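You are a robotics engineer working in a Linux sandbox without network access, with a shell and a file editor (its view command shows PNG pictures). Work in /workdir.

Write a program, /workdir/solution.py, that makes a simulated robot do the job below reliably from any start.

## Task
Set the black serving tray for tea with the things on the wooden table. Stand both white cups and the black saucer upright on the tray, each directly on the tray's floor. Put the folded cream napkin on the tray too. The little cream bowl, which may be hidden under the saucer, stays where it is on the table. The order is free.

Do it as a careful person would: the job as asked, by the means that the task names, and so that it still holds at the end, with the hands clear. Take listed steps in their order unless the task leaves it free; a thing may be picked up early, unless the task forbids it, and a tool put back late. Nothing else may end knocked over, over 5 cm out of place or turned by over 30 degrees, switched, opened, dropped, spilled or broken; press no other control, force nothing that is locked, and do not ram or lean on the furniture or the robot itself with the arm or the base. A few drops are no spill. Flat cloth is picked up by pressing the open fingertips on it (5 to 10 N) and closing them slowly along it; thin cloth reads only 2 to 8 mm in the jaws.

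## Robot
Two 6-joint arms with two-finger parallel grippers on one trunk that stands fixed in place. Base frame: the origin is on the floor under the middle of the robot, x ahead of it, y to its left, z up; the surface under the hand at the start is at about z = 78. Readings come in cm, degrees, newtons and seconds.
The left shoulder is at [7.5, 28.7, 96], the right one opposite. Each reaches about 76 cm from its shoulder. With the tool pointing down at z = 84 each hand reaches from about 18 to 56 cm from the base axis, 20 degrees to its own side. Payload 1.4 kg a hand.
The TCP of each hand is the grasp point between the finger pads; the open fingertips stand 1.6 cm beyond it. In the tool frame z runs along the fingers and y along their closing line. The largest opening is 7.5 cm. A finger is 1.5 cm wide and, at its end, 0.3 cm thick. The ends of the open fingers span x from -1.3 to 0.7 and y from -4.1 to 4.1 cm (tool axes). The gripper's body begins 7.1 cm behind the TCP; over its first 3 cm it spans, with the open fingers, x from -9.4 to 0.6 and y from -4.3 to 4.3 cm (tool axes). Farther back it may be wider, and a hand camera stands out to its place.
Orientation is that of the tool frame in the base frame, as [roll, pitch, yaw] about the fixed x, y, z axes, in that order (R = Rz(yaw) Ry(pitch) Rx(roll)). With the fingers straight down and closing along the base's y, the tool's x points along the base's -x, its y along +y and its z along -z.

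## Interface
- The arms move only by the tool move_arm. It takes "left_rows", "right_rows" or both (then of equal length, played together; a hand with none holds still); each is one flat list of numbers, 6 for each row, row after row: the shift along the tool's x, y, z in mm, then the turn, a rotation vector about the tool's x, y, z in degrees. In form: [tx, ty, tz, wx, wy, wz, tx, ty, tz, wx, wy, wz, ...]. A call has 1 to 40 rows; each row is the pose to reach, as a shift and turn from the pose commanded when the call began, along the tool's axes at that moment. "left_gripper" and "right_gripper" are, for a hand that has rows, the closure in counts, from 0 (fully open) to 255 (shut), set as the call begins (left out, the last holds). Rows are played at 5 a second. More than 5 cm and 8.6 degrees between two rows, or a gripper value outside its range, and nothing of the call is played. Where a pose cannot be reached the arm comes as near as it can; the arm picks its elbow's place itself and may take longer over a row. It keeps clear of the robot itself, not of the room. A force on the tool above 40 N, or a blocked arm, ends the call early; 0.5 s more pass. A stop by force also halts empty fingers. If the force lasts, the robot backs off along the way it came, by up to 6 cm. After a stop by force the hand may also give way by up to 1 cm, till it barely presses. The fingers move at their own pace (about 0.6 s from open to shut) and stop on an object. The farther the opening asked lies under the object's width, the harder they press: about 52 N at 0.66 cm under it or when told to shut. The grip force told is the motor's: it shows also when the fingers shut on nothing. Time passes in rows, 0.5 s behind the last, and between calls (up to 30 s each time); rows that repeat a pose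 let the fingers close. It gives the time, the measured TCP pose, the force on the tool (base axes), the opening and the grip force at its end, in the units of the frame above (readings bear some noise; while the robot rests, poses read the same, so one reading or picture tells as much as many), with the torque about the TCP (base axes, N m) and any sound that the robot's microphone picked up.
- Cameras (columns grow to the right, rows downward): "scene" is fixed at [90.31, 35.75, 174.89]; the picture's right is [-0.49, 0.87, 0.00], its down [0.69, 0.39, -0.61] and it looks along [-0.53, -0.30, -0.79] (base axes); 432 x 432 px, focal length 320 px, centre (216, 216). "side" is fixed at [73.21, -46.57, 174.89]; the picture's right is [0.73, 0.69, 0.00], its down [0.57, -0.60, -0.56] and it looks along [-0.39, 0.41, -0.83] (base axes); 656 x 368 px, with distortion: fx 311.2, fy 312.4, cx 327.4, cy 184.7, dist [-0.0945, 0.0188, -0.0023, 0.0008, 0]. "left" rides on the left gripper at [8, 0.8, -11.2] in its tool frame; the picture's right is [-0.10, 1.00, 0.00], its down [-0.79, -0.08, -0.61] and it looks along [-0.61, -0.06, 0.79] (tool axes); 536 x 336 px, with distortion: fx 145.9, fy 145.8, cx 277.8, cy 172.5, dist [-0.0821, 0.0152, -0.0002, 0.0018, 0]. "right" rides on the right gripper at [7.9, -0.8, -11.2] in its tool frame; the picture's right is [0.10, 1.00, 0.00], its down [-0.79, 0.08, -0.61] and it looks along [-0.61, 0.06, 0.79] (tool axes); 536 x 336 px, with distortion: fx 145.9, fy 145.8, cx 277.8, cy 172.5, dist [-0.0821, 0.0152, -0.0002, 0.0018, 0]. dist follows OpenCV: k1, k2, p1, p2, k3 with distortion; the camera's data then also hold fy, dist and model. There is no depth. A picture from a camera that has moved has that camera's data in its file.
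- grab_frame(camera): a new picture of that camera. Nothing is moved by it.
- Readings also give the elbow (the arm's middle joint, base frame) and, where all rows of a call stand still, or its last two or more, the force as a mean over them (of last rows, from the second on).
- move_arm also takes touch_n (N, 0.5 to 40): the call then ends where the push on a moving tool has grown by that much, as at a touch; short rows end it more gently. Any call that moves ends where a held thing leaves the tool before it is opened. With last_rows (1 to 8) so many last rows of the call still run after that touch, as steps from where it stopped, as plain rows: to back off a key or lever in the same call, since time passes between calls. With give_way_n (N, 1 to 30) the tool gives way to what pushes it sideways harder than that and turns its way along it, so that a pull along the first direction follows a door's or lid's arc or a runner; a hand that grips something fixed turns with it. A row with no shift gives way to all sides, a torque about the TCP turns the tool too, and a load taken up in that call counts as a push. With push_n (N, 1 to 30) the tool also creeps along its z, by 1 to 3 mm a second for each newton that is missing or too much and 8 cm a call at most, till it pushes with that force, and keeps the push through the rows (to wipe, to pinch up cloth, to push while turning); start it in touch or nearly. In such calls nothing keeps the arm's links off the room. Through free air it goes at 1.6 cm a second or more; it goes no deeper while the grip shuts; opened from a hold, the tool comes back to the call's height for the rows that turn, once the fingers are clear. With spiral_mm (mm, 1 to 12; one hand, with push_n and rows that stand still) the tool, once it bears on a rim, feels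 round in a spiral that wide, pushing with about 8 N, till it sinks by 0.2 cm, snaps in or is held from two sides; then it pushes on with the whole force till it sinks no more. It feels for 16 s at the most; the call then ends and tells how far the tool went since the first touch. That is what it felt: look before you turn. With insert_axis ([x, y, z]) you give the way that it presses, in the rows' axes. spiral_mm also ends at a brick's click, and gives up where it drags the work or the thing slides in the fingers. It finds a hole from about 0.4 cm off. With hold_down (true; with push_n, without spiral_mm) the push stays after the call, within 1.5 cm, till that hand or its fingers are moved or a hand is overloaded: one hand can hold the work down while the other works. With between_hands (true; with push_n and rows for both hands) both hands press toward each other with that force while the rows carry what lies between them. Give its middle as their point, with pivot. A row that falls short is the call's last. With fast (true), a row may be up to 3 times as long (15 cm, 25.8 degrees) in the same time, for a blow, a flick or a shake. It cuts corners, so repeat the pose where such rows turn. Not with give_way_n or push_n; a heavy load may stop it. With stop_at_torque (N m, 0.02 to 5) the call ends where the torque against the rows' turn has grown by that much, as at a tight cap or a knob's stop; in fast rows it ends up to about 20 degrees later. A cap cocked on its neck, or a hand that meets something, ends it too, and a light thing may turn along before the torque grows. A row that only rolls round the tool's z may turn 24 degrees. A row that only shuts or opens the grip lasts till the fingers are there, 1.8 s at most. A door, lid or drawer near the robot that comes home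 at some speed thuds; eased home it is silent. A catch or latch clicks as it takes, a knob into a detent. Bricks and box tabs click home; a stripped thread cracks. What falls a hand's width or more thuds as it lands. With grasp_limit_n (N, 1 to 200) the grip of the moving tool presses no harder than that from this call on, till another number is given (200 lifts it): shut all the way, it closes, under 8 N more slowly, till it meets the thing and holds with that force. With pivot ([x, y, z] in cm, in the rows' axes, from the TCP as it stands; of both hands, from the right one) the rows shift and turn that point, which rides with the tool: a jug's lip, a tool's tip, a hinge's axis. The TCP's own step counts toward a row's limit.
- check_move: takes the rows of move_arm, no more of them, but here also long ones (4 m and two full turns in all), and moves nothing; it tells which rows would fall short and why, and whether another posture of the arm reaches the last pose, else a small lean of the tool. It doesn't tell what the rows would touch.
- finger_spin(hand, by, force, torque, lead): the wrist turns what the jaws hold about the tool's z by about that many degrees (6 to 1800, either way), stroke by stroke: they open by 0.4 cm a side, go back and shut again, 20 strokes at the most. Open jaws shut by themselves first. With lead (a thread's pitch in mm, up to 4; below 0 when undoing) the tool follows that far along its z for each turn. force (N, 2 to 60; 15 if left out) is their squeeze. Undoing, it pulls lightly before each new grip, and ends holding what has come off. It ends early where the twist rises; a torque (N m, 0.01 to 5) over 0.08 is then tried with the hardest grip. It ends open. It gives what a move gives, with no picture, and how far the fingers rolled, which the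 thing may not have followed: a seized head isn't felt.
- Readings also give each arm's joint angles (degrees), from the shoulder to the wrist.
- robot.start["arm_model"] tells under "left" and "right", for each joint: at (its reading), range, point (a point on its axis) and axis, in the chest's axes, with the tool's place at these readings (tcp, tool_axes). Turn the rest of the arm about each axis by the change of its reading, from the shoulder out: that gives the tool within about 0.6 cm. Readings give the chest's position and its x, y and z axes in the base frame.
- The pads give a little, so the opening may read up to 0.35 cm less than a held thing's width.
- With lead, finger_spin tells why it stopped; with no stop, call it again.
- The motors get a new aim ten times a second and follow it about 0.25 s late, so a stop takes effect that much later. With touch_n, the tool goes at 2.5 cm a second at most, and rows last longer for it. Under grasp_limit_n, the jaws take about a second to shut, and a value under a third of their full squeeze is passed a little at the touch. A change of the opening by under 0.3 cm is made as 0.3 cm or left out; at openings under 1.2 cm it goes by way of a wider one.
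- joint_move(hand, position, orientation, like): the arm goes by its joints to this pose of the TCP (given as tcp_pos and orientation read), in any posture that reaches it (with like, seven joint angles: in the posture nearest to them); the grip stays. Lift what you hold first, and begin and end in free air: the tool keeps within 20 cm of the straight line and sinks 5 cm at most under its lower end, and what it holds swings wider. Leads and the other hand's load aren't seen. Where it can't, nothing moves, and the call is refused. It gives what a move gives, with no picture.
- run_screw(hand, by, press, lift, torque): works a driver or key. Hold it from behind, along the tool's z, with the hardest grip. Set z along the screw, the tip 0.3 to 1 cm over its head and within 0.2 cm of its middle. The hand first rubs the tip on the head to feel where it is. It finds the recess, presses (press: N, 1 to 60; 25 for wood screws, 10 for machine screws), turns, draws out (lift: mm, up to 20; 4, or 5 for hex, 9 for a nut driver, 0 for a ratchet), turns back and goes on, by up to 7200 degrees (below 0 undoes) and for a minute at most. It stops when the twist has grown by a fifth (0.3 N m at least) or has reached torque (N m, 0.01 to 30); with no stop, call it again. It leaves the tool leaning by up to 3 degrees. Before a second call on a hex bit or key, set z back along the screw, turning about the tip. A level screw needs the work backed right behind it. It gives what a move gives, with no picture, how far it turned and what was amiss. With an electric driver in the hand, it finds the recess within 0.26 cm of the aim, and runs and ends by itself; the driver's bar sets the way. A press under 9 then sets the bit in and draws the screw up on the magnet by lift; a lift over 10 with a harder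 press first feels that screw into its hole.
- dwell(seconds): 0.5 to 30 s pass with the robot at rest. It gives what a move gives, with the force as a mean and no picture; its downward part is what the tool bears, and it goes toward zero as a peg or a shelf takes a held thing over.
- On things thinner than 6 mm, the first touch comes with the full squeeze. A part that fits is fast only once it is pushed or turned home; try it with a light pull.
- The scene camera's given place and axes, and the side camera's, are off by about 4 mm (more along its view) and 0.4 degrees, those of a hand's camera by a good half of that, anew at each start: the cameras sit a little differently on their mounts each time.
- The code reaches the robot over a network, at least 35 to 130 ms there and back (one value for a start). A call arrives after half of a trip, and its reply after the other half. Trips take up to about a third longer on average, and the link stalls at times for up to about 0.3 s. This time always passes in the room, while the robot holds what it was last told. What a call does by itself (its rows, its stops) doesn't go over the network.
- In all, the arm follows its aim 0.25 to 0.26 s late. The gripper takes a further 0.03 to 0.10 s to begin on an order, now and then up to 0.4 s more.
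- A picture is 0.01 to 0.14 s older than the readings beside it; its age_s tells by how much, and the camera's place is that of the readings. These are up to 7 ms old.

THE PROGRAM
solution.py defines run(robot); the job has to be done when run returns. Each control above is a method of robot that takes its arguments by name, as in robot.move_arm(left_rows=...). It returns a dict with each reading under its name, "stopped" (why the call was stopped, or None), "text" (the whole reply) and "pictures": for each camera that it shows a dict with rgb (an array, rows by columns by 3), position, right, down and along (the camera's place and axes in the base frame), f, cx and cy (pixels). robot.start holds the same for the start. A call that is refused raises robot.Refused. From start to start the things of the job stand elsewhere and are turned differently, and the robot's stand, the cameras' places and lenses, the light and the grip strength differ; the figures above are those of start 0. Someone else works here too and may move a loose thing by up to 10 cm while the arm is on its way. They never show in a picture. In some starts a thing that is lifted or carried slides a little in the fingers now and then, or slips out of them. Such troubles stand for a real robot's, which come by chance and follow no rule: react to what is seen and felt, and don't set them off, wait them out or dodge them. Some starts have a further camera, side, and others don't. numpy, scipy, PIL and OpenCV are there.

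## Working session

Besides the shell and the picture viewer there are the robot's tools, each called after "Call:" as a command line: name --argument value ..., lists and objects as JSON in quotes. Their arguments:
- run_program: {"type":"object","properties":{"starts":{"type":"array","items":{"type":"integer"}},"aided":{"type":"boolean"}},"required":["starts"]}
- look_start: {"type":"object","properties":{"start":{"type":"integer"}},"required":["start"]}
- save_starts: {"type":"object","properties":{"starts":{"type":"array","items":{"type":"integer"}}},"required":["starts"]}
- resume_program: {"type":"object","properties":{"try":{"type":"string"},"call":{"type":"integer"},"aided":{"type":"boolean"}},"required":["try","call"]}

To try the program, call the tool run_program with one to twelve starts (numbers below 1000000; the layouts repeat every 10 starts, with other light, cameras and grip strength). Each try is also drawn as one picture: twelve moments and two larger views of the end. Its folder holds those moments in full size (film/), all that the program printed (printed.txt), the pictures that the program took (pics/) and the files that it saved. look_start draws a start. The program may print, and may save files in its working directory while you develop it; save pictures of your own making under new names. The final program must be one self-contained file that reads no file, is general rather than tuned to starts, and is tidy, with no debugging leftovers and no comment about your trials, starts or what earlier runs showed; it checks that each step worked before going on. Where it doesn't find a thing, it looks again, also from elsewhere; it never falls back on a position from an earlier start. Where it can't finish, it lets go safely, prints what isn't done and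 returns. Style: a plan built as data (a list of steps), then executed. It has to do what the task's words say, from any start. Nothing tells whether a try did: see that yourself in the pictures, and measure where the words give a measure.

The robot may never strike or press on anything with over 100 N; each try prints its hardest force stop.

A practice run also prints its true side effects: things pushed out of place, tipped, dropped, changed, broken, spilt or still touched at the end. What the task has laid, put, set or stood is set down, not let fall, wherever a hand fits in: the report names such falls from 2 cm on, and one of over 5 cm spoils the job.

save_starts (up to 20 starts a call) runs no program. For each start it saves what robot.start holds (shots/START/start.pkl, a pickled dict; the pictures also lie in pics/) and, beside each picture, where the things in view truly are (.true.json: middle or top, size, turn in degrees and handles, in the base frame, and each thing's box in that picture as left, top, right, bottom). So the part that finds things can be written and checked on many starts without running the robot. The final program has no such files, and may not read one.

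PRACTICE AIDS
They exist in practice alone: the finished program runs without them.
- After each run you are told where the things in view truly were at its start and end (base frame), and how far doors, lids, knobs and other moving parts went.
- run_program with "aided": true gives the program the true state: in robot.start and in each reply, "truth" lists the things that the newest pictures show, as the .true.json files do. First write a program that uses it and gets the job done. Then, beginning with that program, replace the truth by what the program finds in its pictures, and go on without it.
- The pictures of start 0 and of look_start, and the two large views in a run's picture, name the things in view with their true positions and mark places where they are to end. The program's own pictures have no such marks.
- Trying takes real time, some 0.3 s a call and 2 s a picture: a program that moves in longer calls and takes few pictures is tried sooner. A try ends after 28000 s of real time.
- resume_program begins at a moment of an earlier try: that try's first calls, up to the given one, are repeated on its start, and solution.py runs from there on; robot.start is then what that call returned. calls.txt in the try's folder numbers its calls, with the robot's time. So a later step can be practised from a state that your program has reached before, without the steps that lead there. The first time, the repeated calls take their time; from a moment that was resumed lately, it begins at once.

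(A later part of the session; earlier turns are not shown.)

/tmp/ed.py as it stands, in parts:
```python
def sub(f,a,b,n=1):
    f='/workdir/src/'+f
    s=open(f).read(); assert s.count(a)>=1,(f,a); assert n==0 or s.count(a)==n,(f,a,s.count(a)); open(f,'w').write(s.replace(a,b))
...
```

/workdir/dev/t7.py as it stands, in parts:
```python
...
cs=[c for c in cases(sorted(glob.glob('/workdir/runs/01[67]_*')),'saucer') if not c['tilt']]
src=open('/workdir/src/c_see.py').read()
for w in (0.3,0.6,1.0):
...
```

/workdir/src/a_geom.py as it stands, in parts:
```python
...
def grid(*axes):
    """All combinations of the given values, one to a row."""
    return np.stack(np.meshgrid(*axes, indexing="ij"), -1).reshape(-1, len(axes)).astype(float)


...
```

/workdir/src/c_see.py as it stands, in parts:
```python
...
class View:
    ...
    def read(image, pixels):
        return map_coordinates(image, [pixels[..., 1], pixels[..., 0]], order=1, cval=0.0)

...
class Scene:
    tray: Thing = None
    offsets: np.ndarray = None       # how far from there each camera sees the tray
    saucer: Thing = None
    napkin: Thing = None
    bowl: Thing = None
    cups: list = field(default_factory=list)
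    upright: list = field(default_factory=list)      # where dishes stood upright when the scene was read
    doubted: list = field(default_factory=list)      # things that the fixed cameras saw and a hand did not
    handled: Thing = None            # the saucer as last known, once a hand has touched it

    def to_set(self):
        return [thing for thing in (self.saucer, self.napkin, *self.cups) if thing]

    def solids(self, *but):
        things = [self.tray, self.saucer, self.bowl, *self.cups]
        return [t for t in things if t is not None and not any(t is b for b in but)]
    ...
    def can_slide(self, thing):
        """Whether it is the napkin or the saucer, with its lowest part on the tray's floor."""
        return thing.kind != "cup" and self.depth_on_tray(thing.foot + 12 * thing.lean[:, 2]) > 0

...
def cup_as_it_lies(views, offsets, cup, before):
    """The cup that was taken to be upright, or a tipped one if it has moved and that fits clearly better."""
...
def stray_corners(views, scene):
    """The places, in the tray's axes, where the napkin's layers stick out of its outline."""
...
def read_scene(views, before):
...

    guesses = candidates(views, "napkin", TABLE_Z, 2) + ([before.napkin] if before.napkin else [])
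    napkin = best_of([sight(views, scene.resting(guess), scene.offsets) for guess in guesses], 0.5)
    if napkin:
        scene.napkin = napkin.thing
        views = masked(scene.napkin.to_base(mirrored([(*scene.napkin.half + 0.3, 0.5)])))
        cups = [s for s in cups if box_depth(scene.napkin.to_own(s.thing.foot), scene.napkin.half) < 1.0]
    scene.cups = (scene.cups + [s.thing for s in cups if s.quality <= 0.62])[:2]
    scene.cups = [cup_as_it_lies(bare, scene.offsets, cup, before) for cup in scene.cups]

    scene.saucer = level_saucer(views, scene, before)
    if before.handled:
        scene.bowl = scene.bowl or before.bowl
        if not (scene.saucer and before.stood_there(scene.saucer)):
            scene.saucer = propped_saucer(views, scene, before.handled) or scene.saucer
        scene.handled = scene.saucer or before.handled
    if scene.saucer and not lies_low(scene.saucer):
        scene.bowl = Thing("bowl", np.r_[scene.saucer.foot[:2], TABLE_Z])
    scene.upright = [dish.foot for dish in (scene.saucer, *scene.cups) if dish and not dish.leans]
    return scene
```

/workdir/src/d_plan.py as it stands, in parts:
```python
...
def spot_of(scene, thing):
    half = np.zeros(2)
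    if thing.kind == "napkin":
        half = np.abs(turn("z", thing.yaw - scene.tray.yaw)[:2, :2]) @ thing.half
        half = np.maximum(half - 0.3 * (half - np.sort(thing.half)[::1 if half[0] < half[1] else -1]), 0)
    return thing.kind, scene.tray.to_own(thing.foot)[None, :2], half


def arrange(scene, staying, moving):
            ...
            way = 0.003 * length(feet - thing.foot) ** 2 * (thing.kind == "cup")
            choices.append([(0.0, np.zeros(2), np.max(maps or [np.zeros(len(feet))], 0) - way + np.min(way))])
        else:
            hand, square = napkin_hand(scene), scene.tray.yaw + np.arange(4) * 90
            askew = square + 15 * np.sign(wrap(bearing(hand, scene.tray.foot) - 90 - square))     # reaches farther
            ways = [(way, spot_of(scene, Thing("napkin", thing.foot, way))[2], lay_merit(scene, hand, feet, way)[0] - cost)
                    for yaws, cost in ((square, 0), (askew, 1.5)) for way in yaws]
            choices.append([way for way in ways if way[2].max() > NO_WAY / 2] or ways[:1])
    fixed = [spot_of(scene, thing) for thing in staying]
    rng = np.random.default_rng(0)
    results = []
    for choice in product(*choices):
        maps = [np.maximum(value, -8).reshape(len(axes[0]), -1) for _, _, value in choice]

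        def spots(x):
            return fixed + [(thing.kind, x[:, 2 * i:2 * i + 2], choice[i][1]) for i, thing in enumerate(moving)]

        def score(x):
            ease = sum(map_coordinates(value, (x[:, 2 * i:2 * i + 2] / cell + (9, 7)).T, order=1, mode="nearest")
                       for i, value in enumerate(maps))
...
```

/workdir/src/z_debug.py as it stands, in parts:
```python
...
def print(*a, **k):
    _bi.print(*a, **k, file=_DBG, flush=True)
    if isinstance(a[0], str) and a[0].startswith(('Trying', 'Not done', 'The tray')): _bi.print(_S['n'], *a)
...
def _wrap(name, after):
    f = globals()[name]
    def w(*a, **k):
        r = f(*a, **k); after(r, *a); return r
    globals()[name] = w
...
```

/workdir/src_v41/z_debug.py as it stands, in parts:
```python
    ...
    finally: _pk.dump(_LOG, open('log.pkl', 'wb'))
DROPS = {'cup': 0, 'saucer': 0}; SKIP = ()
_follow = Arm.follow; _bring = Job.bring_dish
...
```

```bash
cd /workdir/src; cat a_geom.py e_arm.py z_debug.py; cat ../dev/mk.sh
```

```text
"""Sets the serving tray for tea: saucer, napkin and both cups.

Lengths are in cm, angles in degrees, forces in N; places are in the base frame.
"""
from contextlib import suppress
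from copy import copy
from dataclasses import dataclass, field, replace
from itertools import product
from operator import itemgetter

import cv2
import numpy as np
from scipy.ndimage import label, map_coordinates
from scipy.spatial.transform import Rotation
from scipy.special import logsumexp

UP = np.array([0.0, 0.0, 1.0])
UPRIGHT = np.eye(3)
TABLE_Z = 78.0
FLOOR_Z = TABLE_Z + 0.3              # the tray's floor


class Trouble(Exception):
    """A step did not go as planned."""


class NoWay(Trouble):
    """A step can't be planned as things stand; another one may clear the way."""


# ---------------------------------------------------------------- geometry

def heading(angle):
    """Level unit vectors at these angles from the base's x."""
    a = np.radians(angle)
    return np.stack([np.cos(a), np.sin(a), np.zeros_like(a)], -1)


def turn(axis, angle):
    """Rotation matrices about the axis "x", "y" or "z"."""
    a = np.radians(angle)
    vectors = np.multiply.outer(a, np.eye(3)["xyz".index(axis)])
    return Rotation.from_rotvec(vectors.reshape(-1, 3)).as_matrix().reshape(np.shape(a) + (3, 3))


def tipped(angles):
    """The rotation that tips the upright toward x and y by these two angles."""
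    return Rotation.from_rotvec(np.radians(np.cross(UP, np.r_[angles, 0]))).as_matrix()


def tool_frame(head, tilt=0.0, roll=0.0):
    """Fingers pointing down, leant by tilt toward head, then rolled about themselves."""
    return turn("z", head) @ turn("y", -np.asarray(tilt)) @ np.diag([-1.0, 1.0, -1.0]) @ turn("z", roll)


def wrap(angle, period=360.0):
    return (angle + period / 2) % period - period / 2


def length(v):
    return np.linalg.norm(v, axis=-1)


def grid(*axes):
    """All combinations of the given values, one to a row."""
    return np.stack(np.meshgrid(*axes, indexing="ij"), -1).reshape(-1, len(axes)).astype(float)


def climb(score, start, spread, rounds=12, batch=240):
    """Maximises a batched score near start by the cross-entropy method."""
    rng = np.random.default_rng(0)
    best = mean = np.array(start, float)
    root = np.diag(np.array(spread, float))
    for _ in range(rounds):
        tries = mean + rng.standard_normal((batch, len(mean))) @ root
        tries[0] = best
        values = score(tries)
        order = np.argsort(-values)[:batch // 8]
        best, value = tries[order[0]], values[order[0]]
        steps = tries[order] - mean
        root = np.linalg.cholesky(0.7 * steps.T @ steps / len(steps) + 0.3 * root.T @ root
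                                  + 1e-9 * np.eye(len(mean))).T
        mean = tries[order].mean(0)
    return best, value


def box_depth(points, half):
    """How deep points (in a box's own axes) lie inside it; below 0 outside."""
    over = np.abs(points[..., :2]) - half
    return -length(np.maximum(over, 0)) - np.minimum(over.max(-1), 0)


def lathe(profile, count=36):
    """Points on the surface made by spinning (radius, height) pairs about z."""
    ring = heading(np.arange(count) * 360 / count)
    return np.concatenate([r * ring + z * UP for r, z in profile])


def mirrored(corners):
    """A quarter's corners, mirrored into all four quarters."""
    return np.concatenate([np.array(corners, float) * (sx, sy, 1) for sx in (1, -1) for sy in (1, -1)])


# ---------------------------------------------------------------- the things

PROFILES = {                         # outer (radius, height), from foot to rim
    "cup": [(2.2, 0.0), (2.9, 0.8), (3.65, 2.0), (4.2, 3.5), (4.5, 5.0), (4.62, 6.6)],
    "saucer": [(4.2, 0.0), (7.5, 2.1), (7.5, 2.3)],
    "bowl": [(2.5, 0.0), (3.7, 1.5), (4.25, 3.0)],
}
RADIUS = {kind: profile[-1][0] for kind, profile in PROFILES.items()}
HEIGHT = {kind: profile[-1][1] for kind, profile in PROFILES.items()}
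HANDLE = np.array([[5.6, 0, 5.6], [6.4, 0, 5.5], [7.0, 0, 4.9], [7.0, 0, 4.0], [6.3, 0, 3.1]])
TRAY_FLOOR = np.array([16.8, 13.3])  # half sizes
TRAY_OUTER = np.array([21.6, 15.15])
TRAY_HEIGHT = 2.3
NAPKIN = np.array([9.8, 5.4])
SHAPES = {kind: lathe(profile) for kind, profile in PROFILES.items()}
SHAPES["tray"] = mirrored([(21.6, 9.3, 2.1), (18.2, 14.4, 2.2), (17.0, 15.15, 2.2), (17.6, 14.2, 0)])
TRAY_CREASES = [mirrored([(17.5, 13.6, 1.0)]), mirrored([(18.6, 14.6, 2.1)]), SHAPES["tray"]]
SHAPES["napkin"] = mirrored([(*NAPKIN, 0.3)])


@dataclass
class Thing:
    kind: str
    foot: np.ndarray                 # the middle of its underside
    yaw: float = 0.0                 # long axis of tray or napkin, handle of a cup
    half: np.ndarray = field(default_factory=NAPKIN.copy)   # the napkin's half sizes as it lies
    lean: np.ndarray = field(default_factory=UPRIGHT.copy)  # the rotation by which a dish is tipped
    clues: object = 0.0              # for each direction, what speaks for a cup's handle being there

    @property
    def leans(self):
        return self.lean[2, 2] < 0.999

    def to_base(self, points):
        return points @ (self.lean @ turn("z", self.yaw)).T + self.foot

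    def to_own(self, points):
        return (points - self.foot) @ self.lean @ turn("z", self.yaw)


def lies_low(dish):
    """Whether it is the saucer, and no longer on the bowl."""
    return dish.kind == "saucer" and (dish.leans or dish.foot[2] < TABLE_Z + HEIGHT["bowl"] - 0.3)


# ---------------------------------------------------------------- moving

JOINT_LAG = np.array([0.2, 0.65, 0.5, 0.25, 0.2, 0.2])       # degrees by which friction holds a joint back
JOINT_STIFFNESS = np.array([80, 80, 80, 10, 10, 10.0])       # N m per radian
TRAVEL_Z = 92.0


def steps_between(start, goal, step):
    """Poses along the straight line from start to goal, the goal included."""
    (tcp0, frame0), (tcp1, frame1) = start, goal
    spin = Rotation.from_matrix(frame0.T @ frame1).as_rotvec()
    count = int(max(length(tcp1 - tcp0) / step, np.degrees(length(spin)) / 4.5)) + 1
    return [(tcp0 + share * (tcp1 - tcp0), frame0 @ Rotation.from_rotvec(share * spin).as_matrix())
            for share in np.arange(1, count + 1) / count]


class Arm:
    """One arm, moved with an allowance for the friction in its joints."""

    def __init__(self, robot, hand):
        self.robot, self.hand, self.reply = robot, hand, robot.start
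        self.drag = np.zeros(6)      # the way each joint went last, -1..1

    def reading(self, name):
        return np.array(self.reply[f"{self.hand}_{name}"])

    @property
    def tcp(self):
        return self.reading("tcp_pos")

    @property
    def frame(self):
        return Rotation.from_euler("xyz", self.reading("orientation"), degrees=True).as_matrix()

    @property
    def joints(self):
        return joints_for(self.hand, self.tcp, self.frame)

    def parts(self):
        return arm_parts(self.hand, self.tcp, self.frame, self.reading("width"))

    def send(self, rows, opening=None, **options):
        options[f"{self.hand}_rows"] = [float(v) for v in np.ravel(rows)]
        if opening is not None:
            options[f"{self.hand}_gripper"] = int(round(255 * (1 - opening / 7.5)))
        self.reply = self.robot.move_arm(**options)
        if self.reply["stopped"]:
            raise Trouble(f"the {self.hand} arm stopped: {self.reply['stopped']}")

    def rows(self, commanded, aims):
        """The rows that lead from the commanded joint angles through the aims."""
        bones0, frame0 = skeleton(self.hand, commanded)
        return [np.r_[10 * (bones[-1] - bones0[-1]) @ frame0, Rotation.from_matrix(frame0.T @ frame).as_rotvec(degrees=True)]
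                for bones, frame in (skeleton(self.hand, aim) for aim in aims)]

    def follow(self, poses, opening=None):
        for first in range(0, len(poses), 40):
            joints, aims = self.joints, []
            commanded = joints + JOINT_LAG * self.drag
            for pose in poses[first:first + 40]:
                joints, before = joints_for(self.hand, *pose), joints
                self.drag = np.clip(self.drag + (joints - before) / 0.5, -1, 1)
                aims.append(joints + JOINT_LAG * self.drag)
            self.send(self.rows(commanded, aims), opening)
        if length(self.tcp - poses[-1][0]) > 4:
            raise Trouble(f"the {self.hand} arm fell short")

    def move(self, tcp, frame=None, step=2.0, opening=None, within=None):
        """Goes in a straight line; with within, once more if it ends farther off than that."""
        goal = (tcp, self.frame if frame is None else frame)
        self.follow(steps_between((self.tcp, self.frame), goal, step) + [goal], opening)
        if within and length(self.tcp - tcp) > within:
            self.follow([goal] * 2)

    def rise(self, z, step=2.0):
        if self.tcp[2] < z - 1:
            self.move(overhead(self.hand, self.tcp, self.frame, z), step=step)

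    def swing(self, tcp, frame, opening=None):
        """Goes by the joints, never dipping below the line between the two heights."""
        start, goal = self.joints, joints_for(self.hand, tcp, frame)
        poses, last = [], (self.tcp, self.frame)
        for share in np.linspace(0, 1, int(np.abs(goal - start).max() / 3.5) + 2)[1:]:
            bones, turned = skeleton(self.hand, start + share * (goal - start))
            place = overhead(self.hand, bones[-1], turned, self.tcp[2] + share * (tcp[2] - self.tcp[2]), 0)
            poses += steps_between(last, (place, turned), 3.0)
            last = poses[-1]
        self.follow(poses, opening)

    def travel(self, tcp, frame, opening=None):
        """Goes to a pose by way of a height that clears everything on the table."""
        self.rise(TRAVEL_Z)
        self.swing(overhead(self.hand, tcp, frame, TRAVEL_Z), frame, opening)
        if length(self.tcp - tcp) > 1:
            self.move(tcp, frame)

    def park(self):
        azimuth = 50 if self.hand == "left" else -50
        tcp = YAW_AXIS[self.hand] + 21 * heading(azimuth) + 2 * UP
        if length(self.tcp - tcp) > 3:
            self.travel(tcp, tool_frame(azimuth, 8))

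    def grip(self, opening, rows=4, force=200):
        self.send(np.zeros((rows, 6)), opening, grasp_limit_n=force)

    def touch_down(self, rows=12):
        """Sinks straight down until the hand, or what it holds, bears on something."""
        self.send(np.zeros((rows, 6)), push_n=3, insert_axis=[float(v) for v in -UP @ self.frame])

    def press(self, force):
        """Presses down by so much more, without the soft arm sliding the tips sideways."""
        joints = self.joints
        lever = [(skeleton(self.hand, joints + d)[0][-1, 2] - self.tcp[2]) / np.radians(0.1) / 100 for d in 0.1 * np.eye(6)]
        change = np.degrees(-force * np.array(lever) / JOINT_STIFFNESS)
        self.send(self.rows(joints, [joints + min(k / 3, 1) * change for k in range(1, 7)]))

    def press_until(self, force, tries):
        for _ in range(tries):
            if self.reading("force")[2] >= force:
                break
            self.press(2.5)

    def look(self, trust=1.0):
        picture = self.robot.grab_frame(camera=self.hand)["pictures"][self.hand]
        return View(picture, self.parts()[-5:-1], trust)

    def look_level(self, trust=1.0):
        """A view whose camera is set right by the plumb line, and the turn that this took."""
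        view = self.look(trust)
        error = plumb_error(view)
        if error is not None:
            view.axes, view.place = error @ view.axes, self.tcp + error @ (view.place - self.tcp)
        return view, error


# ======== development hooks
import pickle as _pk, inspect as _in, time as _tm
np.set_printoptions(precision=1, suppress=True, linewidth=170)
import builtins as _bi
_DBG = open('dbg.txt', 'w')
def print(*a, **k):
    _bi.print(*a, **k, file=_DBG, flush=True)
    if isinstance(a[0], str) and a[0].startswith(('Trying', 'Not done', 'The tray')): _bi.print(_S['n'], *a)
_LOG = []; _S = {'n': 0, 'truth': {}}
def _who():
    return '<'.join([f.function for f in _in.stack()[2:9] if f.function not in ('send', 'follow', '_run', 'run', 'w', '<listcomp>') and not f.function.startswith('_')][:2])
def _true(name):
    t = _S['truth'].get(name)
    if not t or 'centre' not in t: return None
    if name == 'napkin': return np.r_[np.mean(t['corners'], 0)[:2], t['top_z'], t['lies_open'] * 100]
    p = np.array(t['centre'], float)
    if 'cup' in name: p = p - 1.35 * heading(t['yaw'])
    if t['tilt'] == 0: p[2] = t['foot_top_z'][0]
    else: p[2] -= t['size'][2] / 2
    return np.r_[p, t['yaw'], t['tilt']]
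class _Spy:
    def __init__(s, robot): s.r = robot; s.start = robot.start; s.Refused = robot.Refused; s.note(robot.start, True)
    def note(s, r, quiet=False):
        old = {n: _true(n) for n in ('saucer', 'large cup', 'small cup', 'napkin', 'serving tray', 'tasting bowl')}
        for t in r.get('truth') or []: _S['truth'][t['name']] = t
        out = ''
        for n in ('saucer', 'large cup', 'small cup', 'napkin', 'serving tray', 'tasting bowl'):
            a, b = old.get(n), _true(n)
            if b is not None and a is not None and (np.abs(a - b)[:3].max() > 0.25 or abs(a[-1] - b[-1]) > 1.5): out += f' [{n} {b}]'
        return out
    def move_arm(s, **k):
        r = s.r.move_arm(**k); _S['n'] += 1; h = 'left' if 'left_rows' in k else 'right'
        extra = [l[:110] for l in r['text'].split('\n') if 'reach' in l or 'sound' in l or 'stop' in l]
        print(_S['n'], h[0], _who(), 't%.0f' % r['time'], np.array(r[h + '_tcp_pos']), 'el%.0f' % r[h + '_joint angles'][3], 'Fz', r[h + '_force'][2], 'w', r[h + '_width'], s.note(r), *extra)
        _LOG.append(('move', _S['n'], {k: v for k, v in r.items() if k != 'text'})); return r
    def grab_frame(s, **k):
        r = s.r.grab_frame(**k); _S['n'] += 1; o = s.note(r)
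        if o: print(_S['n'], 'pic', o)
        _LOG.append(('pic', _S['n'], k['camera'], r['pictures'][k['camera']], dict(_S['truth']), _who())); return r
    def __getattr__(s, n): return getattr(s.r, n)
def _err(th):
    names = {'cup': ['large cup', 'small cup'], 'tray': ['serving tray'], 'bowl': ['tasting bowl']}.get(th.kind, [th.kind])
    ts = [t for t in map(_true, names) if t is not None]
    if not ts: return ''
    t = min(ts, key=lambda t: length(t[:2] - th.foot[:2]))
    return 'e%s' % (th.foot - t[:3])[:2 if th.kind == 'napkin' else 3] + (' y%.0f' % wrap(th.yaw - t[3], 360 if th.kind == 'cup' else 180) if th.kind in ('cup', 'tray') else '')
def _wrap(name, after):
    f = globals()[name]
    def w(*a, **k):
        r = f(*a, **k); after(r, *a); return r
    globals()[name] = w
_wrap('read_scene', lambda r, *a: print(_S['n'], 'SCENE', *['%s%s %s' % (t.kind, t.foot, _err(t)) + (' h%s y%.0f' % (t.half, t.yaw) if t.kind == 'napkin' else '') + (' LEANS %s' % np.degrees(np.arcsin(t.lean[:2, 2])) if t.leans else '') for t in (r.tray, r.saucer, r.napkin, r.bowl, *r.cups) if t], sep=' | '))
def _fd(r, v, g, span, *a):
    print('   ', _S['n'], 'DISH', r.thing.foot, _err(r.thing), Rotation.from_matrix(r.thing.lean).as_rotvec(degrees=True)[:2], 'q%.2f s%.2f' % (r.quality, r.seen)); _LOG.append(('dish', _S['n'], g.kind, g.foot.copy(), r.thing.foot.copy()))
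_wrap('fit_dish', _fd)
_wrap('plumb_error', lambda r, *a: print('   ', _S['n'], 'PLUMB', None if r is None else Rotation.from_matrix(r).as_rotvec(degrees=True)[:2]))
_wrap('arrange', lambda r, *a: print('    ARRANGE', *['%s%s' % (t.kind, t.foot[:2]) + ('y%.0f' % t.yaw if t.kind == 'napkin' else '') for t in r[0]], 'gap %.1f' % r[1]))
_wrap('plan_transfer', lambda r, *a: print('    TRANSFER', r.hand, 'tilt %.0f' % np.degrees(np.arccos(-r.grasp.frame[2, 2])), r.grasp.offset, r.pick_head, r.place_head))
_wrap('plan_drag', lambda r, *a: print('    DRAG', r))
_wrap('carry_path', lambda r, *a: print('    CARRY top %.1f' % (max(p[0][2] for p in r) - a[2][0][2])))
_wrap('held_error', lambda r, v, o, k, f: print('    HELD', r, 'true', _err(Thing(k, f))))
_cn = Job.check_napkin
def _check(s, arm):
    r = _cn(s, arm); print('    NAPKIN shift', r[0], _err(replace(s.scene.napkin, foot=s.scene.napkin.foot + r[0]))); return r
Job.check_napkin = _check
_rd = Job.release_dish
def _release(arm, grasp, foot, head):
    _LOG.append(('hover', _S['n'], grasp.kind, foot.copy(), head, grasp.offset.copy())); print('    PLACE', foot); _rd(arm, grasp, foot, head)
Job.release_dish = staticmethod(_release)
_run = run
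def run(robot):
    try: _run(_Spy(robot))
    finally: _pk.dump(_LOG, open('log.pkl', 'wb'))
DROPS = {'cup': 0, 'saucer': 1}; SKIP = ()
_follow = Arm.follow; _bring = Job.bring_dish
def _bring2(s, arm, dish, plan, foot):
    _S['carry'] = (s, dish, plan); _S.setdefault('rng', np.random.default_rng(int(abs(s.scene.tray.foot[0]) * 1e4)))
    return _bring(s, arm, dish, plan, foot)
def _follow2(s, poses, opening=None):
    if _in.stack()[1].function == 'bring_dish' and DROPS.get(_S['carry'][1].kind):
        job, dish, plan = _S['carry']; rng = _S['rng']
        own = -plan.grasp.frame.T @ plan.grasp.offset
        depth = np.array([job.scene.depth_on_tray(p + f @ own) for p, f in poses])
        want = rng.uniform(-3.0, 2.0) if dish.kind == 'cup' else rng.uniform(-6, 4)
        i = int(np.abs(depth - want).argmin())
        if dish.kind == 'saucer' and rng.random() < 0.35:
            i = int(rng.integers(1, 4)); want = depth[i]
        if abs(depth[i] - want) < 1.5 and i > 0:
            DROPS[dish.kind] -= 1
            _follow(s, poses[:i + 1]); _follow(s, poses[i:i + 1] * 2, 1.4 if dish.kind == 'cup' else 3.0); s.grip(0, rows=1)
            raise Trouble(f'LET GO at depth {depth[i]:.1f}')
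    return _follow(s, poses, opening)
Job.bring_dish = _bring2; Arm.follow = _follow2
PLAN[:] = [p for i, p in enumerate(PLAN) if i not in SKIP]
_wrap('plan_freeing', lambda r, *a: print('    FREE', r))
_wrap('plan_slide', lambda r, s, t, sh: print('    SLIDE', t.kind, r[0], r[1], sh))
NO_SIDE = False
_init = Job.__init__
def _init2(s, robot):
    _init(s, robot)
    if NO_SIDE: s.cameras = ['scene']
Job.__init__ = _init2
LAY_TILTS = grid([25, 35], [20])
#!/bin/bash
# mk.sh [clean]
cd /workdir/src
if [ "$1" = clean ]; then cat [a-y]_*.py > ../solution.py; else cat [a-z]_*.py > ../solution.py; fi
python3 -c "import ast;ast.parse(open('/workdir/solution.py').read())"; python3 -m pyflakes ../solution.py 2>/dev/null; wc -l ../solution.py
```

```bash
cd /workdir/src; cat /tmp/ed.py; cat > /tmp/e1.py <<'EOF'
exec(open('/tmp/ed.py').read())
sub('c_see.py', '''    cups: list = field(default_factory=list)
    upright:''', '''    cups: list = field(default_factory=list)
    corners: list = field(default_factory=list)      # where cloth sticks out of the napkin's outline, in the tray's axes
    upright:''')
sub('c_see.py', '''    scene.cups = [cup_as_it_lies(bare, scene.offsets, cup, before) for cup in scene.cups]
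''', '''    scene.cups = [cup_as_it_lies(bare, scene.offsets, cup, before) for cup in scene.cups]
    if scene.napkin and scene.can_slide(scene.napkin):
        scene.corners = stray_corners(bare, scene)
''')
sub('d_plan.py', '''    fixed = [spot_of(scene, thing) for thing in staying]
''', '''    fixed = [spot_of(scene, thing) for thing in staying]
    if any(thing is scene.napkin for thing in staying):
        fixed += [("napkin", corner[None], np.zeros(2)) for corner in scene.corners]
''')
sub('z_debug.py', "DROPS = {'cup': 0, 'saucer': 1}", "DROPS = {'cup': 0, 'saucer': 0}")
sub('z_debug.py', "LAY_TILTS = grid([25, 35], [20])", "_wrap('stray_corners', lambda r, *a: r and print('    CORNERS', np.array(r)))")
EOF
python3 /tmp/e1.py; tail -3 z_debug.py; ../dev/mk.sh; cat ../dev/mc.py
```

```text
def sub(f,a,b,n=1):
    f='/workdir/src/'+f
    s=open(f).read(); assert s.count(a)>=1,(f,a); assert n==0 or s.count(a)==n,(f,a,s.count(a)); open(f,'w').write(s.replace(a,b))
def between(f,a,b,new):
    f='/workdir/src/'+f
    s=open(f).read(); i=s.index(a); j=s.index(b,i) if b else len(s); open(f,'w').write(s[:i]+new+s[j:])
    if NO_SIDE: s.cameras = ['scene']
Job.__init__ = _init2
_wrap('stray_corners', lambda r, *a: r and print('    CORNERS', np.array(r)))
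1821 ../solution.py
exec(open('/workdir/dev/hs.py').read())
import multiprocessing as mp, io, contextlib
class FakeArm:
    def __init__(s,h): s.hand=h
def valid(sc):
    T=sc.tray
    for c in sc.cups:
        pts=np.r_[c.foot+4.7*heading(np.arange(0,360,30)),c.to_base(HANDLE)]
        if box_depth(T.to_own(pts),TRAY_OUTER).max()>-0.5: return False
        if length((pts-sc.saucer.foot)[:,:2]).min()<8.2: return False
        if box_depth(sc.napkin.to_own(pts),NAPKIN).max()>0: return False
        if c.foot[0]<20: return False
    if box_depth(T.to_own(sc.saucer.foot),TRAY_OUTER)>-8: return False
    edge=sc.napkin.to_base(grid(np.linspace(-1,1,9),np.linspace(-1,1,5),[0])*np.r_[NAPKIN,0])
    if box_depth(T.to_own(edge),TRAY_OUTER).max()>-0.3: return False
    if length((edge-sc.saucer.foot)[:,:2]).min()<5: return False
    return True
def layout(seed,moved):
    rng=np.random.default_rng(seed); u=rng.uniform
    off=np.array([rng.choice([0,0,0,-5]),rng.choice([0,0,5,10,-5] if moved>1 else [0,0,5,10]),0])
    while True:
        sc=Scene(Thing('tray',np.array([u(39,60),u(-7,3),78])+off,90*rng.integers(2)+u(-17,17)),np.zeros((2,3)))
        sc.saucer=Thing('saucer',np.array([53,-40,81.])+off); sc.bowl=Thing('bowl',np.array([53,-40,78.])+off)
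        sc.napkin=Thing('napkin',np.array([72.9,-33.9,78])+off,90.)
        sc.cups=[Thing('cup',np.array([u(37,61),u(24,40),78])+off,u(0,360)),Thing('cup',np.array([u(26,40),u(-49,-29),78])+off,u(0,360))]
        what=''
        if moved:
            k=rng.integers(3); t=[sc.cups[0],sc.cups[1],sc.napkin][k]; d=u(5,10)*heading(u(0,360)); t.foot=t.foot+d; what=f'{k} {d[:2].round(0)}'
        if valid(sc): return sc,what
class Sim(Job):
    def __init__(s,sc): s.scene=sc; s.tried=[]; s.arms={h:FakeArm(h) for h in HANDS}; s.log=[]
    def survey(s): pass
    def let_go(s): pass
    def pick_dish(s,arm,dish,grasp,head):
        tcp,fr=grasp.pose(dish.foot,head); pts=tcp+np.concatenate(gripper_parts(pick_opening(dish)))@fr.T
        s.log.append(f'{dish.kind[0]}{arm.hand[0]} t{np.degrees(np.arccos(-fr[2,2])):.0f} r{clearance(pts,s.scene.solids(dish,s.scene.bowl) if dish.kind=="saucer" else s.scene.solids(dish)):.1f} s{slack(arm.hand,tcp,fr):.0f}'); return grasp
    def bring_dish(s,arm,dish,plan,foot):
        g=plan.grasp; tcp,frame=g.pose(dish.foot,plan.pick_head); load=(SHAPES[dish.kind]+dish.foot-tcp)@frame
        goal=g.pose(foot,plan.place_head); path=carry_path(arm.hand,(tcp,frame),goal,load,s.scene.solids(dish))
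        pts=goal[0]+np.concatenate(gripper_parts(RELEASE_OPENING[dish.kind]))@goal[1].T
        r=clearance(pts,s.scene.solids(dish)); ps=min(slack(arm.hand,*p) for p in path)
        s.log[-1]+=f'>r{r:.1f} s{slack(arm.hand,*goal):.0f} p{ps:.0f}'+('!' if r<0.7 or ps<-1 else '')
        dish.yaw+=plan.place_head-plan.pick_head; dish.foot=foot
    def slide(s,t,shift):
        try: plan_slide(s.scene,t,shift)
        except NoWay: shift=shift/2; plan_slide(s.scene,t,shift)
        t.foot=t.foot+shift*(np.random.uniform(0.75,1),np.random.uniform(0.75,1),1); s.log.append(f'slide {t.kind[0]}{length(shift):.0f}')
    def pinch_napkin(s,arm): s.log.append('pinch%s %.1f'%(arm.hand[0],pinch_merit(s.scene,arm.hand,s.scene.napkin,np.zeros((1,3)))[0][0]))
    def lay_napkin(s,arm,place):
        m,tl=lay_merit(s.scene,arm.hand,place.foot[None],place.yaw); m=m[0]; s.log.append('lay %.1f+%d sk%d'%(m,tl[0,1],wrap(place.yaw-s.scene.tray.yaw,90).round())+('!' if m<1 else '')); s.scene.napkin=place
class R:
    class Refused(Exception): pass
def job(a):
    global Job
    sc,what=layout(*a); desc=f'{a} tray {sc.tray.foot[:2].round(0)} {sc.tray.yaw:.0f} cups {[c.foot[:2].round(0).tolist() for c in sc.cups]} sa {sc.saucer.foot[:2]} {what}'
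    sim=Sim(sc); keep=Job; Job=lambda r: sim; out=io.StringIO(); t0=time.time()
    with contextlib.redirect_stdout(out): run(R)
    Job=keep
    on=sim.on_tray(); g=gaps([spot_of(sc,t) for t in on],0).min() if on else 0
    txt=out.getvalue().strip().split('\n'); ok=txt[-1]=='The tray is set.'
    return ('OK  ' if ok and len(txt)==1 else 'ok  ' if ok else 'FAIL')+f' gap {g:.1f} {desc} | '+' | '.join(sim.log)+f' {time.time()-t0:.0f}s '+(str(sorted(set(txt))) if len(txt)>1 else '')
if __name__=='__main__':
    L=eval(sys.argv[1])
    with mp.Pool(2) as p:
        for r in p.imap(job,L): print(r,flush=True)
```

```bash
cd /workdir; export OMP_NUM_THREADS=1 OPENBLAS_NUM_THREADS=1; timeout 550 python3 dev/mc.py '[(s,s%3) for s in range(500,516)]' | cut -c1-260
```

```text
OK   gap 0.8 (500, 2) tray [57.  4.] -1 cups [[57.0, 34.0], [23.0, -42.0]] sa [ 53. -35.] 1 [-9. -3.] | sr t57 r7.2 s21>r2.5 s18 p18 | slide n13 | pinchr 3.2 | lay 3.2+0 sk0 | cl t9 r9.0 s28>r2.7 s23 p21 | cr t21 r9.0 s17>r2.7 s34 p22 6s 
OK   gap 1.0 (501, 0) tray [47.  7.] 12 cups [[56.0, 35.0], [23.0, -24.0]] sa [ 48. -30.]  | sr t57 r2.8 s17>r3.6 s25 p18 | slide n6 | pinchr 4.2 | lay 2.3+0 sk0 | cl t9 r9.0 s24>r4.4 s30 p21 | cl t30 r7.6 s28>r4.0 s56 p23 10s 
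OK   gap 1.7 (502, 1) tray [47.  1.] 90 cups [[39.0, 36.0], [29.0, -36.0]] sa [ 53. -40.] 1 [-6.  5.] | sr t57 r3.4 s21>r3.7 s23 p21 | slide n8 | pinchr 3.0 | lay 3.9+0 sk0 | cl t21 r6.8 s17>r2.6 s35 p21 | cr t9 r9.0 s26>r3.2 s39 p31 8s 
OK   gap 1.2 (503, 2) tray [41.  1.] -4 cups [[58.0, 38.0], [37.0, -30.0]] sa [ 53. -35.] 1 [6. 7.] | sr t57 r3.0 s18>r4.6 s19 p18 | slide n13 | pinchr 3.2 | lay 3.9+0 sk0 | cl t30 r9.0 s36>r2.6 s21 p21 | cr t9 r9.0 s17>r3.4 s42 p22 11s 
OK   gap 1.2 (504, 0) tray [35. -1.] 14 cups [[55.0, 38.0], [32.0, -31.0]] sa [ 48. -40.]  | sr t57 r2.1 s21>r3.4 s21 p21 | slide n6 | pinchr 4.2 | lay 3.9+0 sk0 | cl t9 r9.0 s21>r3.2 s43 p21 | cr t9 r6.6 s20>r7.7 s38 p25 13s 
OK   gap 1.1 (505, 1) tray [49.  3.] 9 cups [[44.0, 35.0], [32.0, -25.0]] sa [ 48. -30.] 2 [-9. -4.] | sl t57 r2.9 s23>r2.3 s20 p20 | pinchr 4.2 | lay 3.0+0 sk0 | cl t21 r9.0 s38>r4.5 s31 p26 | cr t9 r3.9 s23>r6.7 s27 p20 10s 
OK   gap 0.9 (506, 2) tray [47. -2.] 92 cups [[57.0, 39.0], [34.0, -40.0]] sa [ 53. -40.] 0 [ 8. -1.] | sr t57 r2.6 s21>r3.7 s21 p21 | slide n8 | slide n2 | pinchr 3.2 | lay 3.9+0 sk0 | cl t9 r9.0 s28>r2.8 s30 p21 | cr t9 r8.7 s31>r4.1 s33 p25 12s 
OK   gap 1.1 (507, 0) tray [44. -1.] 73 cups [[40.0, 33.0], [38.0, -45.0]] sa [ 53. -40.]  | sr t57 r2.1 s18>r4.6 s31 p18 | slide n11 | pinchr 4.2 | lay 3.5+0 sk0 | cl t9 r3.4 s40>r3.4 s41 p33 | cr t9 r9.0 s30>r4.9 s28 p21 11s 
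OK   gap 1.7 (508, 1) tray [44. 12.] 84 cups [[48.0, 58.0], [32.0, -37.0]] sa [ 53. -30.] 0 [-2.  9.] | sl t57 r6.4 s21>r3.4 s24 p21 | slide n11 | pinchr 3.2 | lay 3.9+0 sk0 | cl t9 r9.0 s27>r3.7 s32 p21 | cr t9 r9.0 s28>r5.7 s25 p19 10s 
OK   gap 0.9 (509, 2) tray [49.  1.] -9 cups [[52.0, 38.0], [38.0, -27.0]] sa [ 48. -40.] 1 [4. 6.] | sr t57 r9.0 s18>r2.8 s22 p18 | slide n6 | pinchr 4.1 | lay 3.5+0 sk0 | cl t21 r9.0 s43>r2.7 s25 p19 | cr t9 r5.7 s35>r3.3 s32 p24 11s 
OK   gap 0.8 (510, 0) tray [48.  0.] -17 cups [[37.0, 32.0], [32.0, -35.0]] sa [ 53. -35.]  | sr t57 r5.9 s18>r2.4 s31 p18 | slide n14 | pinchr 3.3 | lay 3.9+0 sk0 | cl t21 r9.0 s16>r2.5 s33 p21 | cr t9 r9.0 s28>r2.6 s41 p32 10s 
OK   gap 1.7 (511, 1) tray [43.  6.] 93 cups [[46.0, 36.0], [34.0, -30.0]] sa [ 48. -30.] 2 [ 4. -8.] | sr t57 r3.9 s20>r3.7 s28 p20 | slide n8 | pinchr 4.3 | lay 3.9+0 sk0 | cl t9 r3.1 s42>r3.0 s37 p37 | cr t21 r7.6 s19>r3.3 s45 p23 12s 
OK   gap 1.0 (512, 2) tray [59.  2.] 101 cups [[43.0, 30.0], [36.0, -38.0]] sa [ 53. -40.] 1 [ 4. -6.] | sr t57 r2.9 s21>r3.3 s33 p21 | slide n8 | slide n2 | pinchr 3.4 | lay 1.3+20 sk0 | cl t30 r9.0 s18>r2.6 s25 p20 | cr t21 r9.0 s15>r3.3 s35 p20 7s 
OK   gap 1.2 (513, 0) tray [40. -2.] -12 cups [[49.0, 25.0], [26.0, -41.0]] sa [ 48. -40.]  | sr t57 r3.5 s17>r3.6 s18 p18 | slide n6 | pinchr 4.2 | lay 3.9+0 sk0 | cl t9 r9.0 s32>r3.1 s24 p20 | cr t9 r9.0 s19>r5.6 s22 p18 14s 
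OK   gap 1.7 (514, 1) tray [45.  4.] 93 cups [[41.0, 39.0], [24.0, -41.0]] sa [ 48. -35.] 0 [-0.  6.] | sr t57 r3.4 s18>r3.4 s39 p18 | slide n6 | pinchr 4.2 | lay 3.9+0 sk0 | cl t9 r8.9 s28>r3.0 s43 p33 | cr t9 r9.0 s18>r2.9 s39 p19 10s 
OK   gap 1.7 (515, 2) tray [41. 13.] 98 cups [[57.0, 50.0], [36.0, -27.0]] sa [ 53. -30.] 2 [6. 2.] | sr t57 r8.5 s18>r3.7 s40 p18 | slide n18 | pinchr 3.5 | lay 3.9+0 sk0 | cl t21 r8.3 s29>r3.3 s48 p23 | cr t40 r6.6 s19>r4.3 s23 p18 12s 
```

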